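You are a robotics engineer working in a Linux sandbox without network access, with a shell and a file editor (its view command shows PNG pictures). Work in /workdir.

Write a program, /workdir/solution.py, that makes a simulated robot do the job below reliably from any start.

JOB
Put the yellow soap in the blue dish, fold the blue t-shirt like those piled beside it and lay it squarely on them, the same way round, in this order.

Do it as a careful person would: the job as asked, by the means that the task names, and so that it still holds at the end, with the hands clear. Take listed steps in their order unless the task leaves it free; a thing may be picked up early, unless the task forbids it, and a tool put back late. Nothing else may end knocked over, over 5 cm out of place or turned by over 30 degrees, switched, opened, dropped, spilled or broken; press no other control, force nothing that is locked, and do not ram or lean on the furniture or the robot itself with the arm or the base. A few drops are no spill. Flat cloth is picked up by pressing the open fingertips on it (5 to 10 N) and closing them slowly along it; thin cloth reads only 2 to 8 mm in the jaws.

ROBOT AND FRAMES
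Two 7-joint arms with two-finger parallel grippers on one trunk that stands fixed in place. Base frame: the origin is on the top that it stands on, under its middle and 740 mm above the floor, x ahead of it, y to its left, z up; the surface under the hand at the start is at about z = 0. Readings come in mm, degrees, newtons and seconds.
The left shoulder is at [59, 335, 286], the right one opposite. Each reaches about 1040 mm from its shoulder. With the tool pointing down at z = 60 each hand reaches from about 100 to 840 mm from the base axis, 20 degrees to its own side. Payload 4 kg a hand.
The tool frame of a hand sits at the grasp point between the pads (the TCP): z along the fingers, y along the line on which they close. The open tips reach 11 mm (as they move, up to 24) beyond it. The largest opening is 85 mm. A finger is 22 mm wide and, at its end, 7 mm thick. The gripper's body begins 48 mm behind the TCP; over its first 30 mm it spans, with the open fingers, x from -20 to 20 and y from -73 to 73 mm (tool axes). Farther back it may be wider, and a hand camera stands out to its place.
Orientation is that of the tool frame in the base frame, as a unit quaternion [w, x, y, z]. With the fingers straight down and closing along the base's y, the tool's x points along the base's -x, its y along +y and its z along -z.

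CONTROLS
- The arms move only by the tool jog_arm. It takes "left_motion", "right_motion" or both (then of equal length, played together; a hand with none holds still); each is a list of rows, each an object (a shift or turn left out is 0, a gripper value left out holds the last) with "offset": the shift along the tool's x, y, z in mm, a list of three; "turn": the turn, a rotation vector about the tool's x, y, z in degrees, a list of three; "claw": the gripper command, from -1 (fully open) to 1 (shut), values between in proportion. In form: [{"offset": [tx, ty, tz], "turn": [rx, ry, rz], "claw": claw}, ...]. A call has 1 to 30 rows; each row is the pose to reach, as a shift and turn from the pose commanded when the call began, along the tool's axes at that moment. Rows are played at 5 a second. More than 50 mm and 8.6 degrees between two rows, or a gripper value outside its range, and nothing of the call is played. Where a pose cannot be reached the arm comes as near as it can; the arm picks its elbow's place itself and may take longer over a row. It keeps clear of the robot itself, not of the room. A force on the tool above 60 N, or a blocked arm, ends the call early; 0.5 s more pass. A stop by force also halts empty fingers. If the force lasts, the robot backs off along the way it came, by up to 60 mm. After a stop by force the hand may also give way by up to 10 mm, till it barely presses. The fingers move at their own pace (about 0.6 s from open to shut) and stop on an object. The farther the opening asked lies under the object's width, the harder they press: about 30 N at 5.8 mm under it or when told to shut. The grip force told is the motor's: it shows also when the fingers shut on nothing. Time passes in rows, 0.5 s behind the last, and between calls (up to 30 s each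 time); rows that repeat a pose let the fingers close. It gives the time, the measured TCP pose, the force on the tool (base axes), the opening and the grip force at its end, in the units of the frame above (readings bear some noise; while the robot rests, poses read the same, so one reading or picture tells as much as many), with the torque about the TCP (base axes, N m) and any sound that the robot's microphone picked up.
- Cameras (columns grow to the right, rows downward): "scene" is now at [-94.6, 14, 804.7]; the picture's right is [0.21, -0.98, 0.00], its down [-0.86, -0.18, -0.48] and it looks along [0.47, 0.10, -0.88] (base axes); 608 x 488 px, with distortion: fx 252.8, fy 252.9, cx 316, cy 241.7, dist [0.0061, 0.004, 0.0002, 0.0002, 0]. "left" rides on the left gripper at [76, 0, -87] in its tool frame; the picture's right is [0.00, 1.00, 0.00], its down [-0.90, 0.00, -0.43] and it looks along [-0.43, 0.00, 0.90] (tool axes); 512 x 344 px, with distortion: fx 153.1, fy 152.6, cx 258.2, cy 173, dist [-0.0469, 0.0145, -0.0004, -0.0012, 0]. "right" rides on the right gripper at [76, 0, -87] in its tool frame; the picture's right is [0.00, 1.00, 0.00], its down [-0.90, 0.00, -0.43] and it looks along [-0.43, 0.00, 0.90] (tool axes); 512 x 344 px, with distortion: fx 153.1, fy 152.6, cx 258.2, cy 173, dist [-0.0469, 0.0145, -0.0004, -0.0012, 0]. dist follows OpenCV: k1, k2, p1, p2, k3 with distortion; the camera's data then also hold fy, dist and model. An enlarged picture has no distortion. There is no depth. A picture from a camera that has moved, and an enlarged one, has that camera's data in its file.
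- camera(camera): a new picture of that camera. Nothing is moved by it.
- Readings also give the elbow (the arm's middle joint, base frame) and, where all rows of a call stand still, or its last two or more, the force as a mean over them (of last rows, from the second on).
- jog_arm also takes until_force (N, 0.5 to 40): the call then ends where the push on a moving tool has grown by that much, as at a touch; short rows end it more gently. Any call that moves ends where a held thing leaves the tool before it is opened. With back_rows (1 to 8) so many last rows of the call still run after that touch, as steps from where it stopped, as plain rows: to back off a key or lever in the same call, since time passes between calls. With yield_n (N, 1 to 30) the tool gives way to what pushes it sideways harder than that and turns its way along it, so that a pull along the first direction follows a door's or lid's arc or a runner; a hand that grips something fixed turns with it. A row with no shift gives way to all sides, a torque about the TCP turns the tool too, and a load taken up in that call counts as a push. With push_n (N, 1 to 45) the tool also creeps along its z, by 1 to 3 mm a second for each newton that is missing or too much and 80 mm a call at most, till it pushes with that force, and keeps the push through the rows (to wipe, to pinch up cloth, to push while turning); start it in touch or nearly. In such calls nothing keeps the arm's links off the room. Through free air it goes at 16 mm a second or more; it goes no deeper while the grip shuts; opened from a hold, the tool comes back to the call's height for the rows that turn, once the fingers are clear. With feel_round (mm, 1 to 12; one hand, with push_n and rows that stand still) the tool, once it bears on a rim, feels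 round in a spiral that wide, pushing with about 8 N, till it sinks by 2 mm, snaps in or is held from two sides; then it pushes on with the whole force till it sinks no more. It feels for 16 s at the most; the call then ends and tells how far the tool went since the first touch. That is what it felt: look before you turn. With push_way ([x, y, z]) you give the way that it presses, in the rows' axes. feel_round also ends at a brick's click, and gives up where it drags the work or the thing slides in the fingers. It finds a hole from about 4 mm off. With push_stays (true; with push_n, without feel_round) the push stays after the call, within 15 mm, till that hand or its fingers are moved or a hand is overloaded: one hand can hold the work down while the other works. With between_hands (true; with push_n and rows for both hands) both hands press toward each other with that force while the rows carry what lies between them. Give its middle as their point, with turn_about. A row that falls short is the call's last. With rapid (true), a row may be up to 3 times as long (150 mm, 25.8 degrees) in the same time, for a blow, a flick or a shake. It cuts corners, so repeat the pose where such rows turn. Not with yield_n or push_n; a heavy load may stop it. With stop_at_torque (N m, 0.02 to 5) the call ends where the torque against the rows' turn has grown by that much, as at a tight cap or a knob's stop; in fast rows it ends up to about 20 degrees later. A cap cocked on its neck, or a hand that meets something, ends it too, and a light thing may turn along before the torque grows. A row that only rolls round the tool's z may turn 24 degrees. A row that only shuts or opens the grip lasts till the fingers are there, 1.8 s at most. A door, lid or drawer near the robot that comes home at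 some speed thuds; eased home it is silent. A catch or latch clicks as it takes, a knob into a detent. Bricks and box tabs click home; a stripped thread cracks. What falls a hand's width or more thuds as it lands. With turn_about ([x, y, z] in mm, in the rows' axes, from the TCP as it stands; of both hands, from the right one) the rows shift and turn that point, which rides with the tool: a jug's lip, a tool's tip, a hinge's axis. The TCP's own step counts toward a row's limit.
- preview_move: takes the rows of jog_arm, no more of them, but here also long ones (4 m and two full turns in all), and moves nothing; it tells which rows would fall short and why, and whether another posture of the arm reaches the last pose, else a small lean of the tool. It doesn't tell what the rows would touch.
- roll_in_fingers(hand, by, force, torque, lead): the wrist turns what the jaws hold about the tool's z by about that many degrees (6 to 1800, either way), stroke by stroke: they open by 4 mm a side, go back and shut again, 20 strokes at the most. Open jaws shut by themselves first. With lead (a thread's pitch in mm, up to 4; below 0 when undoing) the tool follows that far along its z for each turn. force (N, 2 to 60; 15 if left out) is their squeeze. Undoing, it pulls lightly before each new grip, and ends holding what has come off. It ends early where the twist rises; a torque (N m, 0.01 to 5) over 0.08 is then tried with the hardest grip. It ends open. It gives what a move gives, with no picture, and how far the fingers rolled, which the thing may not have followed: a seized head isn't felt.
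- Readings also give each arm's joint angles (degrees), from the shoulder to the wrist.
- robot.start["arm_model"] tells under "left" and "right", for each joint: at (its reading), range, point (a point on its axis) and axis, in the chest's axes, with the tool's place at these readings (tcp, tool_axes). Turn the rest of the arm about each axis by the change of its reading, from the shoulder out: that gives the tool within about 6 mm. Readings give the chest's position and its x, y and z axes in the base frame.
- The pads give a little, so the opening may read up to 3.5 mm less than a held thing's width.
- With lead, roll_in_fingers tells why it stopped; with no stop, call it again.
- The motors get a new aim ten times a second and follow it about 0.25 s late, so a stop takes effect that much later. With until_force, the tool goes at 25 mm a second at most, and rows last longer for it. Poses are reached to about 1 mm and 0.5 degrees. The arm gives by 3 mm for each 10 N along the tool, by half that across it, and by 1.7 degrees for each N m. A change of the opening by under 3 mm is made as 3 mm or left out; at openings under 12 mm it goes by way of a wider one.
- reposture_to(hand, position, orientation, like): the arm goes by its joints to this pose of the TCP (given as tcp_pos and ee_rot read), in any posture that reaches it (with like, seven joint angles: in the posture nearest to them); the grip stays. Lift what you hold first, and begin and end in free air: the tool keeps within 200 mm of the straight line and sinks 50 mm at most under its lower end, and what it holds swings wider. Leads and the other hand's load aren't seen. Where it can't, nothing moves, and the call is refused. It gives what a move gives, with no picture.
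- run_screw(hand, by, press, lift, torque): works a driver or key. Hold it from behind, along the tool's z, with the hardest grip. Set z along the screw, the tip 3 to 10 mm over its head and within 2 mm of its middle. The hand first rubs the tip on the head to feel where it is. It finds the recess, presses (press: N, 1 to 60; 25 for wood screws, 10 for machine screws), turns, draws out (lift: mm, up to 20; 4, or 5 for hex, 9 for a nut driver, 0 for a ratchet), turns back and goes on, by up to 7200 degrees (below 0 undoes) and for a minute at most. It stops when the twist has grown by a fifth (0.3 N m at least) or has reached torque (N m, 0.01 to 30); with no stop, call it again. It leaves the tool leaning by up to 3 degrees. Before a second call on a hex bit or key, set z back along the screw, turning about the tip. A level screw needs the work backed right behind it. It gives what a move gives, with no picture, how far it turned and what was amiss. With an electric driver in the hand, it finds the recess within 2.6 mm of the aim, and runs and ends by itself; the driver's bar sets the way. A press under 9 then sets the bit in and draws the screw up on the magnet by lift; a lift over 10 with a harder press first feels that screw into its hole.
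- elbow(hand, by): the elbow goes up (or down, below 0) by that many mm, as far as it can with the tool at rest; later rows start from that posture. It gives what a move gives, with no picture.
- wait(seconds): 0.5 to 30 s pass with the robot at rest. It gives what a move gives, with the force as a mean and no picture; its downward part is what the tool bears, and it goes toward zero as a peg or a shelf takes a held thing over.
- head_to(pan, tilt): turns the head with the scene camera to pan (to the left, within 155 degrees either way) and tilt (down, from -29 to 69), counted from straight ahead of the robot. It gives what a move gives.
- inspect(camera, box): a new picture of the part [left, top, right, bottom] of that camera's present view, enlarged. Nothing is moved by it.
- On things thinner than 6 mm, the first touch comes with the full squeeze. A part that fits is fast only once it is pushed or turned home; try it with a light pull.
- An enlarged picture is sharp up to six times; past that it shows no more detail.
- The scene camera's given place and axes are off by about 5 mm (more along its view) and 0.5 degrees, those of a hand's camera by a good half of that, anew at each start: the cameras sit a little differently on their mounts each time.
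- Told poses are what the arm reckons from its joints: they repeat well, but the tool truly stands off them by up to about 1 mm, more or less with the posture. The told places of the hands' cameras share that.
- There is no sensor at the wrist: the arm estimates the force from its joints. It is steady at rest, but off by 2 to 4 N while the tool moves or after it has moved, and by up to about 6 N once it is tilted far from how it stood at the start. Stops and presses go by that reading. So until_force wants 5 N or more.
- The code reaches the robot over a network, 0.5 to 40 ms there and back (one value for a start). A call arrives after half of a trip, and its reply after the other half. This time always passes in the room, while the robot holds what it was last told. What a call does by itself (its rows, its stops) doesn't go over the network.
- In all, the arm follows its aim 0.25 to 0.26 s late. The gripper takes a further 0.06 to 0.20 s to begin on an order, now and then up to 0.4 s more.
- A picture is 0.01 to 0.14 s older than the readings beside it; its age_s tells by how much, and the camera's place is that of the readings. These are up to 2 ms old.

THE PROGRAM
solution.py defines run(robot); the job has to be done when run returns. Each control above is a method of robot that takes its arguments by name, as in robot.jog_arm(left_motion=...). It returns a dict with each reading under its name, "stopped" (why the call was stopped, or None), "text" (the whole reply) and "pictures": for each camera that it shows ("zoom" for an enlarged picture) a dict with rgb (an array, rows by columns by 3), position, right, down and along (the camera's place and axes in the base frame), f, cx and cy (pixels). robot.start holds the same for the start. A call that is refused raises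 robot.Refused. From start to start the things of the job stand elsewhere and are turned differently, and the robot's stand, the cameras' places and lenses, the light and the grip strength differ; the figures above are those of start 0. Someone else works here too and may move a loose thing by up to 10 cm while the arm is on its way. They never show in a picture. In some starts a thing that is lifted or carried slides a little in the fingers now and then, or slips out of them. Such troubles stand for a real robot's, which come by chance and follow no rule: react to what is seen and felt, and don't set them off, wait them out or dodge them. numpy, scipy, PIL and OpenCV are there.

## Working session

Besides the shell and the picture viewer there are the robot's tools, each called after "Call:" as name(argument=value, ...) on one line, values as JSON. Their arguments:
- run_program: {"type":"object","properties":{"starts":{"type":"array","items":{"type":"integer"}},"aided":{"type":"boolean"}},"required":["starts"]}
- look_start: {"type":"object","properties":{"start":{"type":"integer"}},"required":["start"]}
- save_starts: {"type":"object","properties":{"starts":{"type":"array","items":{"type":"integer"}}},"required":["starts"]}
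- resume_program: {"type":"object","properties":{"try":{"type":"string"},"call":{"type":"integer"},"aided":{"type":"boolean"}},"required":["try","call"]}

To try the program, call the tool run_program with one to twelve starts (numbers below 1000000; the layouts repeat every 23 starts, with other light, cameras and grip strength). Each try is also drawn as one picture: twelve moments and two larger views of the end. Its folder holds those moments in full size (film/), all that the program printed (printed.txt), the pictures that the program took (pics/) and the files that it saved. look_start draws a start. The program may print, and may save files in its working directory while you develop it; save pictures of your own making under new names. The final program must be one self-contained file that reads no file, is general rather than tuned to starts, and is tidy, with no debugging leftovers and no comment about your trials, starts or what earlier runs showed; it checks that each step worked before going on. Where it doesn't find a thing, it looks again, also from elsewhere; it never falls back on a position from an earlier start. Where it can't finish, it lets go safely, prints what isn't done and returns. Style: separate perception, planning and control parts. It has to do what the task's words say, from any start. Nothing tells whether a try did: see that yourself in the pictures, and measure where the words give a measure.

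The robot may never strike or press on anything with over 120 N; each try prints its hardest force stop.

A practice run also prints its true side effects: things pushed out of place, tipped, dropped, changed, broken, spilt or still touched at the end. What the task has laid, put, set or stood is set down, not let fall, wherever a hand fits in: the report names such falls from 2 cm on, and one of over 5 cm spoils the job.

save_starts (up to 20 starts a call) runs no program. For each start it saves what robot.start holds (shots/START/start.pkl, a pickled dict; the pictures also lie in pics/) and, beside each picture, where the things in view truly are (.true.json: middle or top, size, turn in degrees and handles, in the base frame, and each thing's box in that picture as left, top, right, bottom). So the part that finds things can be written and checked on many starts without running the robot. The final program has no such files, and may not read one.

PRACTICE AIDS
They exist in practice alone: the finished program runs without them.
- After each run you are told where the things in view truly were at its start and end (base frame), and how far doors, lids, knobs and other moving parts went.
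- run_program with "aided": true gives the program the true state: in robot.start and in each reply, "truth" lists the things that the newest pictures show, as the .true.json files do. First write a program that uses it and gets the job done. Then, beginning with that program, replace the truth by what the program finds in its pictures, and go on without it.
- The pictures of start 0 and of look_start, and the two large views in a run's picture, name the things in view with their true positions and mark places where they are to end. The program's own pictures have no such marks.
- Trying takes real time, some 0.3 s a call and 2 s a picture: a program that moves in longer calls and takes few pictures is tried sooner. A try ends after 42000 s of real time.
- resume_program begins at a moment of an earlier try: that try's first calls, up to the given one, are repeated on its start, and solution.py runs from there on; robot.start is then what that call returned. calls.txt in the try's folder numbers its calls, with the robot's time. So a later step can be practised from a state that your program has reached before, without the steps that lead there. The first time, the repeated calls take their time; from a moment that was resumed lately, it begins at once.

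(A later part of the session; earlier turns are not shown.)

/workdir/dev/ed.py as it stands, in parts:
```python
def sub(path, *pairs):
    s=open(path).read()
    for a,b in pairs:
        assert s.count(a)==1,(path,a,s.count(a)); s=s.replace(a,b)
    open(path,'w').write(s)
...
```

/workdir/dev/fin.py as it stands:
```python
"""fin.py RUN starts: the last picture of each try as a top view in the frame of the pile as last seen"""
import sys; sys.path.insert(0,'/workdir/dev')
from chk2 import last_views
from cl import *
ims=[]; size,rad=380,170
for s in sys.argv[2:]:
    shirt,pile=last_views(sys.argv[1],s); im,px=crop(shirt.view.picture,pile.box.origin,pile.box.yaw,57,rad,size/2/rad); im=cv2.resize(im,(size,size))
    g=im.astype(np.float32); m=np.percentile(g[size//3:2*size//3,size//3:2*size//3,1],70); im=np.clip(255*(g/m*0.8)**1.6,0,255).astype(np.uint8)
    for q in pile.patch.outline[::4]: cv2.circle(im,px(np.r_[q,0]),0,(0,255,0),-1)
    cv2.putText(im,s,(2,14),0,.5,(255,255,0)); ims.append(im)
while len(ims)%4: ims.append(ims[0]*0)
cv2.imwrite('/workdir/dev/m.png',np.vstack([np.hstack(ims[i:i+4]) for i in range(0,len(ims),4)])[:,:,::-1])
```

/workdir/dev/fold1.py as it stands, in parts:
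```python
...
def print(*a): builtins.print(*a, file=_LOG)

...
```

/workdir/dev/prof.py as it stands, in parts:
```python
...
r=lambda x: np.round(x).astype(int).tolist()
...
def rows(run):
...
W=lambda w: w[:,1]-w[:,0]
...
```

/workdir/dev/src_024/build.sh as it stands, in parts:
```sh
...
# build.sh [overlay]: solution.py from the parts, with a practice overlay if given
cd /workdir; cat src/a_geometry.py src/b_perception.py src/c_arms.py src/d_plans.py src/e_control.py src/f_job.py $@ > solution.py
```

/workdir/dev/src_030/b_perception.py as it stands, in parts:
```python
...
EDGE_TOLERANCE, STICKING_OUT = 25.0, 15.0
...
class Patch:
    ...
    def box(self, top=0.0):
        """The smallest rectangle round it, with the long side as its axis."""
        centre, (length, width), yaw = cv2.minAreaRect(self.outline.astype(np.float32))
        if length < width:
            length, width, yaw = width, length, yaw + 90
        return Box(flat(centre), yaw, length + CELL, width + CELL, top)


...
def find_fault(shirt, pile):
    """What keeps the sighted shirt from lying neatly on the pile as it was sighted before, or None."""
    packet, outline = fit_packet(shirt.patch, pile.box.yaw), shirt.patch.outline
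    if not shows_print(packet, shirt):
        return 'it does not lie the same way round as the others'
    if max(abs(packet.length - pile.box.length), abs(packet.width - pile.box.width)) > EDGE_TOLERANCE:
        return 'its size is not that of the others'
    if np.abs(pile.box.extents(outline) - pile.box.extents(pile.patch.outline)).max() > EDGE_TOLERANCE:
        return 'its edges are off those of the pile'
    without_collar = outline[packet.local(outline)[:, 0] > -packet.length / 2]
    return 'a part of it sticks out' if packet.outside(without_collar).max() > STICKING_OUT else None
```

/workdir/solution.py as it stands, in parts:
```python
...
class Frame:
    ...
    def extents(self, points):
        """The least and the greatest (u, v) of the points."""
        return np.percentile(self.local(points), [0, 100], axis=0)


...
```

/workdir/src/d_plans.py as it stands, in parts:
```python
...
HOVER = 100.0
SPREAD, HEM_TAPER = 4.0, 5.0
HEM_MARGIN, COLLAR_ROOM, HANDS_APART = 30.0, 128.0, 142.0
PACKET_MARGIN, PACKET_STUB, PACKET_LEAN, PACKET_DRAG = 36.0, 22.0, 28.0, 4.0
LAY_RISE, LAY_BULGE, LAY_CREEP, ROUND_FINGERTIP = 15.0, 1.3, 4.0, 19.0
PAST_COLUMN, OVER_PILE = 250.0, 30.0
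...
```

Call:
run_program(starts=[200,201,202,203,204,205,206,207,208,209,210,211])

```text
start 200: the program ran to its end; ended at 358 s after 121 calls; force stops 0; side effects: none; picture: runs/030_start200/film.png
truly, at the start (base frame, mm): yellow soap middle [478.0, 393.0, 15.0], turned 86.0 degrees; stain soap dish top [495.0, 570.0, 4.0], turned 90.0 degrees; blue t-shirt middle [301.0, 69.0, 2.0], its own corners (two of the hem, then the upper outer ends) [[547.0, 269.0, 2.0], [573.0, -94.0, 3.0], [193.0, -213.0, 3.0], [155.0, 334.0, 3.0]], the middle of its top edge [78.0, 54.0, 2.0], 100% lying open; blue dish middle [495.0, 570.0, 11.0], turned 90.0 degrees; folded red t-shirt middle [227.0, 518.0, 31.0], turned 84.0 degrees; folded white t-shirt middle [230.0, 531.0, 10.0], turned 81.0 degrees
truly, at the end (base frame, mm): yellow soap middle [493.0, 570.0, 19.0], turned -180.0 degrees; stain soap dish top [494.0, 570.0, 4.0], turned 90.0 degrees; blue t-shirt middle [236.0, 512.0, 57.0], its own corners (two of the hem, then the upper outer ends) [[116.0, 473.0, 48.0], [156.0, 572.0, 47.0], [180.0, 466.0, 70.0], [203.0, 563.0, 50.0]], the middle of its top edge [107.0, 516.0, 41.0], 26% lying open; folded red t-shirt middle [227.0, 518.0, 31.0], turned 84.0 degrees; blue dish middle [494.0, 570.0, 11.0], turned 90.0 degrees; folded white t-shirt middle [230.0, 531.0, 10.0], turned 81.0 degrees

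start 201: the program ran to its end; ended at 338 s after 121 calls; force stops 0; side effects: none; picture: runs/030_start201/film.png
truly, at the start (base frame, mm): yellow soap middle [522.0, 422.0, 15.0], turned 103.0 degrees; stain soap dish top [495.0, 570.0, 4.0], turned 90.0 degrees; blue t-shirt middle [301.0, 69.0, 2.0], its own corners (two of the hem, then the upper outer ends) [[547.0, 270.0, 2.0], [573.0, -94.0, 3.0], [194.0, -213.0, 3.0], [155.0, 334.0, 3.0]], the middle of its top edge [78.0, 54.0, 2.0], 100% lying open; blue dish middle [495.0, 570.0, 11.0], turned 90.0 degrees; folded red t-shirt middle [246.0, 552.0, 31.0], turned 113.0 degrees; folded white t-shirt middle [244.0, 558.0, 10.0], turned 111.0 degrees
truly, at the end (base frame, mm): yellow soap middle [498.0, 569.0, 19.0], turned -180.0 degrees; stain soap dish top [496.0, 570.0, 4.0], turned 90.0 degrees; blue t-shirt middle [260.0, 562.0, 56.0], its own corners (two of the hem, then the upper outer ends) [[176.0, 472.0, 48.0], [154.0, 561.0, 48.0], [236.0, 502.0, 61.0], [192.0, 598.0, 63.0]], the middle of its top edge [138.0, 532.0, 46.0], 27% lying open; folded red t-shirt middle [246.0, 552.0, 31.0], turned 113.0 degrees; blue dish middle [496.0, 570.0, 11.0], turned 90.0 degrees; folded white t-shirt middle [244.0, 558.0, 10.0], turned 111.0 degrees

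start 202: the program ran to its end; ended at 347 s after 121 calls; force stops 0; side effects: none; picture: runs/030_start202/film.png
truly, at the start (base frame, mm): yellow soap middle [520.0, 395.0, 15.0], turned 102.0 degrees; stain soap dish top [495.0, 570.0, 4.0], turned 90.0 degrees; blue t-shirt middle [301.0, 69.0, 2.0], its own corners (two of the hem, then the upper outer ends) [[547.0, 270.0, 2.0], [573.0, -94.0, 3.0], [194.0, -213.0, 3.0], [155.0, 334.0, 3.0]], the middle of its top edge [78.0, 54.0, 2.0], 100% lying open; blue dish middle [495.0, 570.0, 11.0], turned 90.0 degrees; folded red t-shirt middle [238.0, 541.0, 31.0], turned 101.0 degrees; folded white t-shirt middle [235.0, 543.0, 10.0], turned 99.0 degrees
truly, at the end (base frame, mm): yellow soap middle [493.0, 572.0, 19.0], turned -180.0 degrees; stain soap dish top [493.0, 570.0, 4.0], turned 90.0 degrees; blue t-shirt middle [249.0, 542.0, 57.0], its own corners (two of the hem, then the upper outer ends) [[158.0, 472.0, 44.0], [144.0, 579.0, 47.0], [215.0, 468.0, 69.0], [204.0, 596.0, 60.0]], the middle of its top edge [120.0, 530.0, 43.0], 26% lying open; folded red t-shirt middle [238.0, 541.0, 31.0], turned 101.0 degrees; blue dish middle [493.0, 570.0, 11.0], turned 90.0 degrees; folded white t-shirt middle [235.0, 543.0, 10.0], turned 99.0 degrees

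start 203: the program ran to its end; ended at 371 s after 123 calls; force stops 0; side effects: none; picture: runs/030_start203/film.png
truly, at the start (base frame, mm): yellow soap middle [530.0, 360.0, 15.0], turned 65.0 degrees; stain soap dish top [495.0, 570.0, 4.0], turned 90.0 degrees; blue t-shirt middle [301.0, 69.0, 2.0], its own corners (two of the hem, then the upper outer ends) [[547.0, 270.0, 2.0], [573.0, -94.0, 3.0], [194.0, -213.0, 3.0], [155.0, 334.0, 3.0]], the middle of its top edge [78.0, 54.0, 2.0], 100% lying open; blue dish middle [495.0, 570.0, 11.0], turned 90.0 degrees; folded red t-shirt middle [248.0, 544.0, 31.0], turned 105.0 degrees; folded white t-shirt middle [246.0, 546.0, 10.0], turned 103.0 degrees
truly, at the end (base frame, mm): yellow soap middle [496.0, 571.0, 19.0], turned 180.0 degrees; stain soap dish top [495.0, 570.0, 4.0], turned 90.0 degrees; blue t-shirt middle [255.0, 548.0, 55.0], its own corners (two of the hem, then the upper outer ends) [[173.0, 475.0, 52.0], [146.0, 580.0, 45.0], [212.0, 491.0, 69.0], [194.0, 576.0, 57.0]], the middle of its top edge [126.0, 519.0, 37.0], 28% lying open; folded red t-shirt middle [248.0, 544.0, 31.0], turned 105.0 degrees; blue dish middle [495.0, 570.0, 11.0], turned 90.0 degrees; folded white t-shirt middle [246.0, 546.0, 10.0], turned 103.0 degrees

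start 204: the program ran to its end; ended at 359 s after 121 calls; force stops 0; side effects: none; picture: runs/030_start204/film.png
truly, at the start (base frame, mm): yellow soap middle [452.0, 440.0, 15.0], turned 101.0 degrees; stain soap dish top [495.0, 570.0, 4.0], turned 90.0 degrees; blue t-shirt middle [301.0, 69.0, 2.0], its own corners (two of the hem, then the upper outer ends) [[547.0, 270.0, 2.0], [573.0, -94.0, 3.0], [194.0, -213.0, 3.0], [155.0, 334.0, 3.0]], the middle of its top edge [78.0, 54.0, 2.0], 100% lying open; blue dish middle [495.0, 570.0, 11.0], turned 90.0 degrees; folded red t-shirt middle [205.0, 520.0, 31.0], turned 89.0 degrees; folded white t-shirt middle [208.0, 529.0, 10.0], turned 87.0 degrees
truly, at the end (base frame, mm): yellow soap middle [492.0, 569.0, 19.0], turned -180.0 degrees; stain soap dish top [493.0, 570.0, 4.0], turned 90.0 degrees; blue t-shirt middle [207.0, 519.0, 55.0], its own corners (two of the hem, then the upper outer ends) [[96.0, 476.0, 47.0], [121.0, 582.0, 47.0], [151.0, 477.0, 65.0], [163.0, 565.0, 52.0]], the middle of its top edge [83.0, 506.0, 36.0], 27% lying open; blue dish middle [493.0, 570.0, 11.0], turned 90.0 degrees; folded red t-shirt middle [205.0, 520.0, 31.0], turned 89.0 degrees; folded white t-shirt middle [208.0, 529.0, 10.0], turned 87.0 degrees

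start 205: the program ran to its end; ended at 362 s after 121 calls; force stops 0; side effects: none; picture: runs/030_start205/film.png
truly, at the start (base frame, mm): yellow soap middle [493.0, 418.0, 15.0], turned 85.0 degrees; stain soap dish top [495.0, 570.0, 4.0], turned 90.0 degrees; blue t-shirt middle [301.0, 69.0, 2.0], its own corners (two of the hem, then the upper outer ends) [[547.0, 269.0, 2.0], [573.0, -94.0, 3.0], [193.0, -213.0, 3.0], [155.0, 334.0, 3.0]], the middle of its top edge [78.0, 54.0, 2.0], 100% lying open; folded red t-shirt middle [207.0, 522.0, 31.0], turned 81.0 degrees; blue dish middle [495.0, 570.0, 11.0], turned 90.0 degrees; folded white t-shirt middle [210.0, 537.0, 10.0], turned 78.0 degrees
truly, at the end (base frame, mm): yellow soap middle [495.0, 568.0, 19.0], turned -180.0 degrees; stain soap dish top [495.0, 570.0, 4.0], turned 90.0 degrees; blue t-shirt middle [220.0, 515.0, 57.0], its own corners (two of the hem, then the upper outer ends) [[98.0, 463.0, 51.0], [144.0, 608.0, 45.0], [155.0, 494.0, 62.0], [200.0, 560.0, 48.0]], the middle of its top edge [88.0, 522.0, 43.0], 28% lying open; blue dish middle [495.0, 570.0, 11.0], turned 90.0 degrees; folded red t-shirt middle [207.0, 522.0, 31.0], turned 81.0 degrees; folded white t-shirt middle [210.0, 537.0, 10.0], turned 78.0 degrees

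start 206: the program ran to its end; ended at 360 s after 121 calls; force stops 0; side effects: none; picture: runs/030_start206/film.png
truly, at the start (base frame, mm): yellow soap middle [471.0, 406.0, 15.0], turned 125.0 degrees; stain soap dish top [495.0, 570.0, 4.0], turned 90.0 degrees; blue t-shirt middle [301.0, 69.0, 2.0], its own corners (two of the hem, then the upper outer ends) [[547.0, 269.0, 2.0], [573.0, -94.0, 3.0], [193.0, -213.0, 3.0], [155.0, 334.0, 3.0]], the middle of its top edge [78.0, 54.0, 2.0], 100% lying open; blue dish middle [495.0, 570.0, 11.0], turned 90.0 degrees; folded red t-shirt middle [249.0, 484.0, 31.0], turned 87.0 degrees; folded white t-shirt middle [252.0, 495.0, 10.0], turned 84.0 degrees
truly, at the end (base frame, mm): yellow soap middle [494.0, 571.0, 19.0], turned -180.0 degrees; stain soap dish top [494.0, 570.0, 4.0], turned 90.0 degrees; blue t-shirt middle [261.0, 483.0, 56.0], its own corners (two of the hem, then the upper outer ends) [[148.0, 431.0, 59.0], [167.0, 535.0, 49.0], [213.0, 435.0, 60.0], [226.0, 543.0, 52.0]], the middle of its top edge [139.0, 488.0, 43.0], 26% lying open; folded red t-shirt middle [249.0, 484.0, 31.0], turned 87.0 degrees; folded white t-shirt middle [252.0, 495.0, 10.0], turned 84.0 degrees; blue dish middle [494.0, 570.0, 11.0], turned 90.0 degrees

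start 207: the program ran to its end; ended at 362 s after 123 calls; force stops 0; side effects: none; picture: runs/030_start207/film.png
truly, at the start (base frame, mm): yellow soap middle [492.0, 411.0, 15.0], turned 65.0 degrees; stain soap dish top [495.0, 570.0, 4.0], turned 90.0 degrees; blue t-shirt middle [301.0, 69.0, 2.0], its own corners (two of the hem, then the upper outer ends) [[547.0, 269.0, 2.0], [573.0, -94.0, 3.0], [193.0, -213.0, 3.0], [155.0, 334.0, 3.0]], the middle of its top edge [78.0, 54.0, 2.0], 100% lying open; blue dish middle [495.0, 570.0, 11.0], turned 90.0 degrees; folded red t-shirt middle [199.0, 526.0, 31.0], turned 95.0 degrees; folded white t-shirt middle [197.0, 531.0, 10.0], turned 92.0 degrees
truly, at the end (base frame, mm): yellow soap middle [497.0, 565.0, 19.0], turned 180.0 degrees; stain soap dish top [495.0, 570.0, 4.0], turned 90.0 degrees; blue t-shirt middle [200.0, 525.0, 56.0], its own corners (two of the hem, then the upper outer ends) [[99.0, 468.0, 43.0], [120.0, 577.0, 45.0], [148.0, 475.0, 62.0], [138.0, 568.0, 59.0]], the middle of its top edge [73.0, 531.0, 33.0], 26% lying open; blue dish middle [495.0, 570.0, 11.0], turned 90.0 degrees; folded red t-shirt middle [199.0, 526.0, 31.0], turned 95.0 degrees; folded white t-shirt middle [197.0, 531.0, 10.0], turned 92.0 degrees

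start 208: the program ran to its end; ended at 354 s after 121 calls; force stops 0; side effects: none; picture: runs/030_start208/film.png
truly, at the start (base frame, mm): yellow soap middle [456.0, 457.0, 15.0], turned 105.0 degrees; stain soap dish top [495.0, 570.0, 4.0], turned 90.0 degrees; blue t-shirt middle [301.0, 69.0, 2.0], its own corners (two of the hem, then the upper outer ends) [[547.0, 270.0, 2.0], [573.0, -94.0, 3.0], [194.0, -213.0, 3.0], [155.0, 334.0, 3.0]], the middle of its top edge [78.0, 54.0, 2.0], 100% lying open; blue dish middle [495.0, 570.0, 11.0], turned 90.0 degrees; folded red t-shirt middle [230.0, 545.0, 31.0], turned 98.0 degrees; folded white t-shirt middle [228.0, 548.0, 10.0], turned 96.0 degrees
truly, at the end (base frame, mm): yellow soap middle [494.0, 571.0, 19.0], turned -179.0 degrees; stain soap dish top [494.0, 570.0, 4.0], turned 90.0 degrees; blue t-shirt middle [240.0, 545.0, 56.0], its own corners (two of the hem, then the upper outer ends) [[149.0, 491.0, 49.0], [147.0, 576.0, 49.0], [192.0, 494.0, 66.0], [187.0, 582.0, 56.0]], the middle of its top edge [113.0, 535.0, 42.0], 27% lying open; folded red t-shirt middle [230.0, 545.0, 31.0], turned 98.0 degrees; blue dish middle [494.0, 570.0, 11.0], turned 90.0 degrees; folded white t-shirt middle [228.0, 548.0, 10.0], turned 96.0 degrees

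start 209: the program ran to its end; ended at 340 s after 120 calls; force stops 0; side effects: none; picture: runs/030_start209/film.png
truly, at the start (base frame, mm): yellow soap middle [479.0, 377.0, 15.0], turned 100.0 degrees; stain soap dish top [495.0, 570.0, 4.0], turned 90.0 degrees; blue t-shirt middle [301.0, 69.0, 2.0], its own corners (two of the hem, then the upper outer ends) [[547.0, 270.0, 2.0], [573.0, -94.0, 3.0], [194.0, -213.0, 3.0], [155.0, 334.0, 3.0]], the middle of its top edge [78.0, 54.0, 2.0], 100% lying open; blue dish middle [495.0, 570.0, 11.0], turned 90.0 degrees; folded red t-shirt middle [266.0, 541.0, 31.0], turned 76.0 degrees; folded white t-shirt middle [270.0, 552.0, 10.0], turned 73.0 degrees
truly, at the end (base frame, mm): yellow soap middle [497.0, 571.0, 19.0], turned 180.0 degrees; stain soap dish top [495.0, 570.0, 4.0], turned 90.0 degrees; blue t-shirt middle [280.0, 538.0, 58.0], its own corners (two of the hem, then the upper outer ends) [[159.0, 526.0, 50.0], [223.0, 605.0, 46.0], [216.0, 518.0, 68.0], [264.0, 590.0, 52.0]], the middle of its top edge [147.0, 564.0, 41.0], 27% lying open; folded red t-shirt middle [266.0, 541.0, 31.0], turned 76.0 degrees; folded white t-shirt middle [270.0, 552.0, 10.0], turned 73.0 degrees; blue dish middle [495.0, 570.0, 11.0], turned 90.0 degrees

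start 210: the program ran to its end; ended at 350 s after 121 calls; force stops 0; side effects: none; picture: runs/030_start210/film.png
truly, at the start (base frame, mm): yellow soap middle [528.0, 432.0, 15.0], turned 123.0 degrees; stain soap dish top [495.0, 570.0, 4.0], turned 90.0 degrees; blue t-shirt middle [301.0, 69.0, 2.0], its own corners (two of the hem, then the upper outer ends) [[547.0, 270.0, 2.0], [573.0, -94.0, 3.0], [194.0, -213.0, 3.0], [155.0, 334.0, 3.0]], the middle of its top edge [78.0, 54.0, 2.0], 100% lying open; blue dish middle [495.0, 570.0, 11.0], turned 90.0 degrees; folded red t-shirt middle [264.0, 534.0, 31.0], turned 68.0 degrees; folded white t-shirt middle [269.0, 538.0, 10.0], turned 66.0 degrees
truly, at the end (base frame, mm): yellow soap middle [492.0, 572.0, 19.0], turned 180.0 degrees; stain soap dish top [494.0, 570.0, 4.0], turned 90.0 degrees; blue t-shirt middle [271.0, 525.0, 55.0], its own corners (two of the hem, then the upper outer ends) [[138.0, 481.0, 44.0], [203.0, 602.0, 46.0], [216.0, 504.0, 60.0], [220.0, 574.0, 47.0]], the middle of its top edge [153.0, 586.0, 40.0], 29% lying open; folded red t-shirt middle [264.0, 534.0, 31.0], turned 68.0 degrees; folded white t-shirt middle [269.0, 538.0, 10.0], turned 66.0 degrees; blue dish middle [494.0, 570.0, 11.0], turned 90.0 degrees

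start 211: the program ran to its end; ended at 349 s after 122 calls; force stops 0; side effects: none; picture: runs/030_start211/film.png
truly, at the start (base frame, mm): yellow soap middle [401.0, 341.0, 15.0], turned 95.0 degrees; stain soap dish top [495.0, 570.0, 4.0], turned 90.0 degrees; blue t-shirt middle [301.0, 69.0, 2.0], its own corners (two of the hem, then the upper outer ends) [[547.0, 269.0, 2.0], [573.0, -94.0, 3.0], [193.0, -213.0, 3.0], [155.0, 334.0, 3.0]], the middle of its top edge [78.0, 54.0, 2.0], 100% lying open; folded red t-shirt middle [231.0, 537.0, 31.0], turned 82.0 degrees; blue dish middle [495.0, 570.0, 11.0], turned 90.0 degrees; folded white t-shirt middle [234.0, 552.0, 10.0], turned 79.0 degrees
truly, at the end (base frame, mm): yellow soap middle [496.0, 569.0, 19.0], turned -180.0 degrees; stain soap dish top [495.0, 570.0, 4.0], turned 90.0 degrees; blue t-shirt middle [236.0, 539.0, 55.0], its own corners (two of the hem, then the upper outer ends) [[118.0, 477.0, 47.0], [164.0, 596.0, 46.0], [175.0, 524.0, 69.0], [190.0, 580.0, 53.0]], the middle of its top edge [111.0, 561.0, 40.0], 30% lying open; folded red t-shirt middle [231.0, 537.0, 31.0], turned 82.0 degrees; blue dish middle [495.0, 570.0, 11.0], turned 90.0 degrees; folded white t-shirt middle [234.0, 552.0, 10.0], turned 79.0 degrees
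```

```bash
cd /workdir; S="200 201 202 203 204 205 206 207 208 209 210 211"; python dev/chk2.py 030 $S; for s in $S; do cat runs/030_start$s/printed.txt; done; python dev/fin.py 030 $S; cp dev/m.png dev/final_030.png
```

```text
200 pile [236, 213] low [-7, -8] high [3, -5] size [10, 3] fit [236, 203] [4, -5] yaw 4 stick 4 None
201 pile [232, 211] low [-4, 8] high [9, 7] size [13, 0] fit [231, 202] [2, -5] yaw -4 stick 6 None
202 pile [235, 212] low [-2, -2] high [5, -3] size [6, -1] fit [236, 197] [4, -10] yaw -1 stick 11 None
203 pile [239, 216] low [-6, 1] high [1, 2] size [6, 1] fit [238, 208] [3, -3] yaw -1 stick 7 None
204 pile [235, 214] low [-12, -2] high [2, 10] size [14, 13] fit [237, 213] [6, 3] yaw 2 stick 9 None
205 pile [238, 215] low [-9, -15] high [14, 4] size [23, 19] fit [248, 219] [14, 8] yaw 3 stick 10 None
206 pile [237, 215] low [-3, -2] high [8, -2] size [11, -1] fit [233, 204] [-1, -6] yaw -1 stick 8 None
207 pile [235, 214] low [-7, 2] high [2, 1] size [9, -1] fit [238, 204] [7, -5] yaw -1 stick 5 None
208 pile [234, 212] low [-1, -3] high [6, 3] size [8, 6] fit [236, 208] [5, 1] yaw -1 stick 6 None
209 pile [237, 214] low [-9, 6] high [2, -2] size [11, -7] fit [237, 200] [4, -9] yaw 1 stick 4 None
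210 pile [241, 216] low [-5, -18] high [8, 2] size [13, 20] fit [245, 222] [8, 10] yaw 2 stick 8 None
211 pile [239, 216] low [-10, -13] high [7, 18] size [16, 31] fit [246, 229] [11, 18] yaw -5 stick 11 None
```

View /workdir/dev/m.png

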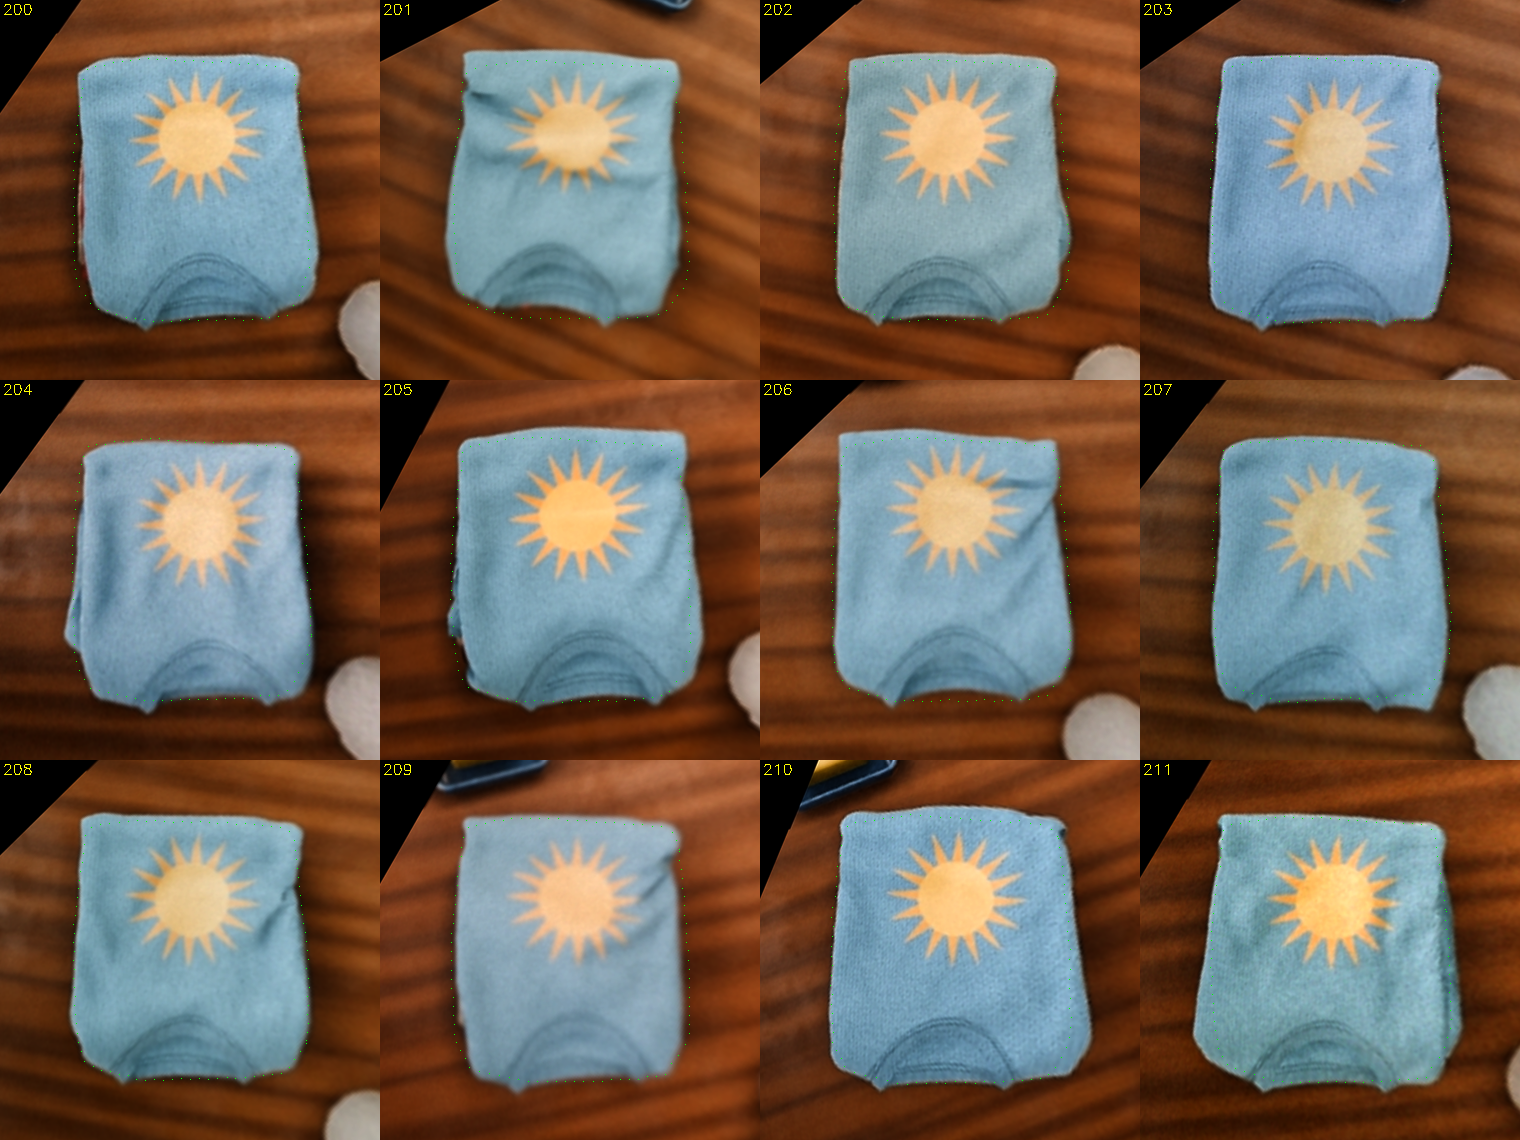

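```bash
cd /workdir
cat > dev/flare.py <<'EOF'
import sys; sys.path.insert(0,'/workdir/dev')
from prof import *
np.set_printoptions(precision=2,suppress=True,linewidth=200)
A=[]
for run in sys.argv[1:]:
    for q in rows(run):
        wa,wb=W(q['wa']),W(q['wb'])
        hem0=abs(q['oa'][0,1]-q['oa'][1,1]); hem1=abs(q['ob'][0,1]-q['ob'][1,1]); sl0=abs(q['oa'][2,1]-q['oa'][3,1]); sl1=abs(q['ob'][2,1]-q['ob'][3,1])
        A.append([int(run),q['s'],q['yaw'],q['P'].origin[0],wa.mean(),hem0,sl0,q['grip'][1],q['grip'][3],np.ptp(q['ext'][:,1]),wb[2]-wa[2],hem1-hem0,sl0-sl1,q['oa'][:2,0].mean()-q['na'][0]])
A=np.array(A); A=A[~np.isnan(A).any(1)]; np.save('/tmp/flare.npy',A)
names='yaw pilex tablew hem0 sl0 gL gR extent flare hemopen slvopen hem_u'.split(); print(len(A))
C=np.corrcoef(A[:,2:].T)
for k in (7,8,9,10): print(names[k],'mean %.1f sd %.1f'%(A[:,2+k].mean(),A[:,2+k].std()),{n:round(c,2) for n,c in zip(names,C[k])})
for k in (7,8,9,10):
    X=np.c_[np.ones(len(A)),A[:,2],A[:,4]-200,A[:,5]-50]; b,res,*_=np.linalg.lstsq(X,A[:,2+k],rcond=None); print(names[k],'~ 1,yaw,tablew,hem0',b,'resid sd %.1f'%np.sqrt(res[0]/len(A)))
for l in sorted(set(A[:,1]%23),key=lambda l:A[A[:,1]%23==l,2].mean()):
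    m=A[:,1]%23==l; print(int(l),'yaw',r(A[m,2].mean()),'flare',r(A[m,10]),'hemopen',r(A[m,11]))
EOF
python dev/flare.py 019 020 022 023 027 029 2>&1 | grep -v Warn | sed 's/np.float64//g'
```

```text
72
extent mean 221.8 sd 9.3 {'yaw': (-0.37), 'pilex': (-0.09), 'tablew': (0.64), 'hem0': (0.38), 'sl0': (-0.52), 'gL': (-0.03), 'gR': (-0.35), 'extent': (1.0), 'flare': (0.59), 'hemopen': (0.15), 'slvopen': (0.32), 'hem_u': (0.24)}
flare mean 21.2 sd 8.6 {'yaw': (-0.17), 'pilex': (-0.09), 'tablew': (-0.08), 'hem0': (-0.14), 'sl0': (-0.02), 'gL': (-0.11), 'gR': (-0.38), 'extent': (0.59), 'flare': (1.0), 'hemopen': (0.5), 'slvopen': (0.33), 'hem_u': (0.24)}
hemopen mean 58.6 sd 24.5 {'yaw': (-0.14), 'pilex': (0.11), 'tablew': (-0.42), 'hem0': (-0.68), 'sl0': (0.5), 'gL': (-0.22), 'gR': (-0.36), 'extent': (0.15), 'flare': (0.5), 'hemopen': (1.0), 'slvopen': (0.48), 'hem_u': (-0.29)}
slvopen mean 23.9 sd 15.8 {'yaw': (-0.12), 'pilex': (-0.02), 'tablew': (-0.04), 'hem0': (-0.31), 'sl0': (0.3), 'gL': (-0.22), 'gR': (-0.23), 'extent': (0.32), 'flare': (0.33), 'hemopen': (0.48), 'slvopen': (1.0), 'hem_u': (-0.3)}
extent ~ 1,yaw,tablew,hem0 [222.47  -0.09   1.1   -0.14] resid sd 6.7
flare ~ 1,yaw,tablew,hem0 [22.04 -0.1   0.03 -0.07] resid sd 8.3
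hemopen ~ 1,yaw,tablew,hem0 [66.29 -0.34  0.9  -0.98] resid sd 16.2
slvopen ~ 1,yaw,tablew,hem0 [27.31 -0.1   1.22 -0.53] resid sd 13.8
13 yaw -30 flare [27, 27, 36, 29] hemopen [91, 68, 102, 87]
12 yaw -23 flare [15, 44, 18] hemopen [0, 99, 74]
3 yaw -22 flare [6, 20, 23, 23] hemopen [38, 0, 95, 83]
15 yaw -20 flare [18, 19] hemopen [90, 58]
6 yaw -15 flare [28, 19] hemopen [53, 69]
2 yaw -14 flare [30, 25] hemopen [82, 55]
4 yaw -8 flare [22, 29, 15, 21] hemopen [64, 59, 40, 43]
7 yaw -7 flare [13, 11] hemopen [89, 61]
16 yaw -6 flare [9, 37, 26, 25] hemopen [0, 70, 62, 58]
9 yaw -4 flare [19, 19] hemopen [54, 88]
10 yaw 1 flare [39, 11, 33, 13, 19] hemopen [81, 1, 87, 67, 53]
0 yaw 5 flare [11, 18, 34, 22] hemopen [31, 63, 96, 82]
11 yaw 5 flare [2, 24] hemopen [20, 47]
1 yaw 8 flare [21, 20, 26] hemopen [43, 0, 42]
18 yaw 11 flare [24, 18, 27] hemopen [0, 51, 59]
8 yaw 14 flare [11, 11, 37, 18] hemopen [54, 60, 65, 64]
14 yaw 15 flare [19, 19, 21] hemopen [50, 75, 49]
19 yaw 15 flare [3, 17, 24, 16, 22] hemopen [42, 58, 73, 72, 50]
17 yaw 23 flare [25, 21, 23, 21, 27, 25] hemopen [68, 76, 40, 60, 61, 85]
5 yaw 32 flare [14, 24, 41, 12, 15, 26, 2, 18] hemopen [63, 67, 90, 50, 49, 53, 47, 45]
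```

```bash
cd /workdir; grep -l SAMPLE runs/*/log.txt | wc -l; for f in $(grep -l SAMPLE runs/01[4-7]*/log.txt | sed -n '1p;3p;5p;8p'); do echo $f; grep SAMPLE $f | cut -c1-200; done
```

```text
33
runs/016_start0/log.txt
SAMPLE l00 256.2 tips [-134, 69, 292] [-134, -69, 292] neck [-171, -23, 84] own [-172, -61, 75] [-139, 60, 78] [-162, -32, 155] [-132, 26, 158]
SAMPLE l01 256.9 tips [-135, 69, 292] [-135, -70, 290] neck [-168, -21, 82] own [-164, -58, 73] [-137, 62, 77] [-163, -30, 153] [-131, 27, 158]
SAMPLE l02 257.8 tips [-135, 70, 293] [-135, -69, 292] neck [-161, -24, 83] own [-159, -60, 74] [-128, 61, 78] [-158, -30, 153] [-126, 26, 160]
SAMPLE l03 258.6 tips [-135, 69, 293] [-135, -70, 291] neck [-158, -24, 83] own [-156, -60, 73] [-128, 61, 78] [-158, -30, 153] [-125, 26, 159]
SAMPLE l04 259.3 tips [-135, 69, 291] [-135, -70, 291] neck [-161, -25, 82] own [-160, -61, 73] [-129, 60, 77] [-158, -31, 152] [-127, 25, 158]
SAMPLE l05 264.0 tips [97, 69, 60] [97, -68, 65] neck [-113, -12, 44] own [-109, -63, 47] [-95, 72, 49] [-40, -28, 54] [-31, 26, 47]
runs/016_start10/log.txt
SAMPLE l00 248.0 tips [0, 71, 211] [0, -71, 207] neck [30, 4, 2] own [31, -46, 7] [29, 49, 7] [-9, -43, 81] [11, 55, 84]
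SAMPLE l01 249.2 tips [0, 71, 291] [0, -71, 288] neck [1, 4, 67] own [17, -67, 77] [23, 56, 83] [-10, -43, 162] [10, 51, 157]
SAMPLE l02 252.1 tips [0, 71, 289] [0, -71, 288] neck [-8, 3, 65] own [8, -71, 75] [15, 57, 80] [-14, -42, 161] [4, 47, 151]
SAMPLE l03 256.2 tips [-135, 70, 291] [-135, -71, 287] neck [-161, -4, 70] own [-147, -83, 73] [-122, 58, 82] [-157, -40, 162] [-134, 29, 135]
SAMPLE l04 257.1 tips [-134, 71, 290] [-134, -71, 288] neck [-151, -7, 70] own [-137, -83, 74] [-115, 58, 81] [-150, -41, 162] [-129, 25, 134]
SAMPLE l05 258.6 tips [-134, 70, 290] [-134, -71, 287] neck [-154, -6, 70] own [-142, -82, 73] [-119, 58, 81] [-153, -40, 161] [-131, 26, 134]
SAMPLE l06 259.7 tips [-134, 70, 251] [-134, -71, 248] neck [-157, -5, 31] own [-143, -83, 33] [-121, 56, 42] [-154, -40, 122] [-134, 25, 93]
SAMPLE l07 261.5 tips [-96, 71, 228] [-95, -70, 228] neck [-140, 9, 9] own [-129, -102, 17] [-116, 61, 43] [-101, -26, 89] [-99, 27, 64]
SAMPLE l08 263.2 tips [-58, 71, 201] [-59, -71, 200] neck [-137, 10, 4] own [-123, -106, 10] [-114, 63, 43] [-89, -23, 66] [-84, 26, 49]
SAMPLE l09 264.2 tips [-19, 71, 169] [-20, -71, 169] neck [-139, 13, 3] own [-126, -111, 16] [-115, 66, 44] [-86, -24, 63] [-84, 26, 47]
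SAMPLE l10 266.0 tips [95, 71, 59] [95, -70, 64] neck [-124, 13, 40] own [-103, -112, 59] [-88, 69, 53] [-35, -28, 57] [-61, 26, 47]
runs/016_start2/log.txt
SAMPLE l00 252.4 tips [-138, 67, 290] [-132, -68, 285] neck [-161, 3, 62] own [-139, -44, 65] [-128, 63, 76] [-159, -36, 148] [-135, 39, 127]
SAMPLE l01 253.2 tips [-134, 69, 291] [-134, -70, 289] neck [-159, 0, 65] own [-141, -46, 69] [-125, 61, 77] [-157, -34, 150] [-132, 34, 128]
SAMPLE l02 253.9 tips [-135, 70, 292] [-135, -69, 290] neck [-153, 0, 66] own [-137, -46, 70] [-124, 62, 78] [-156, -33, 150] [-132, 34, 129]
SAMPLE l03 254.7 tips [-136, 69, 292] [-135, -70, 289] neck [-153, 1, 65] own [-137, -46, 69] [-123, 61, 78] [-156, -33, 149] [-131, 34, 129]
SAMPLE l04 255.5 tips [-134, 69, 292] [-135, -69, 290] neck [-151, 0, 65] own [-136, -46, 70] [-120, 61, 78] [-156, -33, 149] [-128, 34, 129]
SAMPLE l05 258.8 tips [97, 70, 58] [95, -69, 65] neck [-121, -8, 41] own [-110, -61, 47] [-101, 60, 56] [-43, -36, 61] [-61, 30, 48]
runs/016_start5/log.txt
SAMPLE l00 256.6 tips [-135, 69, 283] [-129, -70, 282] neck [-166, -17, 61] own [-140, -74, 60] [-140, 64, 70] [-141, -18, 129] [-143, 38, 150]
SAMPLE l01 258.1 tips [-134, 70, 287] [-133, -70, 287] neck [-146, -17, 63] own [-131, -74, 64] [-131, 63, 74] [-135, -18, 133] [-137, 37, 153]
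SAMPLE l02 258.9 tips [-133, 69, 287] [-134, -69, 287] neck [-142, -17, 63] own [-130, -73, 64] [-126, 63, 74] [-133, -19, 133] [-134, 37, 153]
SAMPLE l03 259.7 tips [-133, 68, 288] [-133, -70, 287] neck [-143, -17, 64] own [-129, -75, 64] [-126, 62, 74] [-132, -19, 133] [-134, 37, 154]
SAMPLE l04 260.5 tips [-133, 69, 286] [-134, -69, 287] neck [-143, -17, 63] own [-131, -74, 64] [-126, 63, 73] [-132, -19, 133] [-133, 37, 152]
SAMPLE l05 264.1 tips [94, 69, 58] [95, -72, 65] neck [-110, -37, 43] own [-89, -95, 47] [-87, 62, 50] [-50, -31, 52] [-27, 30, 48]
```

```bash
cd /workdir; python - <<'EOF'
import sys; sys.path.insert(0,'dev')
from ed import sub
sub('src/d_plans.py',("SPREAD, HEM_TAPER = 4.0, 5.0","SPREAD, HEM_TAPER = 7.5, 5.5"),("15.0, 1.3, 4.0, 19.0","15.0, 1.3, 4.0, 17.0"))
sub('src/b_perception.py',("""    if max(abs(packet.length - pile.box.length), abs(packet.width - pile.box.width)) > EDGE_TOLERANCE:
        return 'its size is not that of the others'
    if np.abs(pile.box.extents(outline) - pile.box.extents(pile.patch.outline)).max() > EDGE_TOLERANCE:
""","""    pile_edges = pile.box.extents(pile.patch.outline)
    at_widest = np.ptp(packet.extents(outline)[:, 1]) - np.ptp(pile_edges[:, 1])
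    if max(abs(packet.length - pile.box.length), abs(packet.width - pile.box.width), at_widest) > EDGE_TOLERANCE:
        return 'its size is not that of the others'
    if np.abs(pile.box.extents(outline) - pile_edges).max() > EDGE_TOLERANCE:
"""))
EOF
src/build.sh; awk 'length>120{print FILENAME": "FNR}' solution.py; python dev/chk2.py 030 204 205 210 211 200; cd /tmp/f; for n in 3 5 7; do python /workdir/dev/fake3.py $n 2>&1 | tail -1 & done; wait; cd /workdir; md5sum solution.py; cp solution.py dev/solution_031.py; mkdir -p dev/src_031; cp src/*.py dev/src_031/
```

```text
204 pile [235, 214] low [-12, -2] high [2, 10] size [14, 13] fit [237, 213] [6, 3] yaw 2 stick 9 None
205 pile [238, 215] low [-9, -15] high [14, 4] size [23, 19] fit [248, 219] [14, 8] yaw 3 stick 10 None
210 pile [241, 216] low [-5, -18] high [8, 2] size [13, 20] fit [245, 222] [8, 10] yaw 2 stick 8 None
211 pile [239, 216] low [-10, -13] high [7, 18] size [16, 31] fit [246, 229] [11, 18] yaw -5 stick 11 its size is not that of the others
200 pile [236, 213] low [-7, -8] high [3, -5] size [10, 3] fit [236, 203] [4, -5] yaw 4 stick 4 None
5 time 317 [117, 155, 196, 235, 295] calls 105 repostures 32 cpu 11 back (-130, 6) wide (803, 98) low (219, 93) []
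7 time 306 [116, 149, 189, 228, 286] calls 103 repostures 29 cpu 11 back (-95, 7) wide (689, 9) low (219, 91) ['call 68 gap 65 limit 2']
3 time 307 [111, 148, 189, 228, 287] calls 103 repostures 30 cpu 11 back (-115, 6) wide (747, 95) low (219, 91) []
45e12e538501dcd5f8004f041a330cf6  solution.py
```

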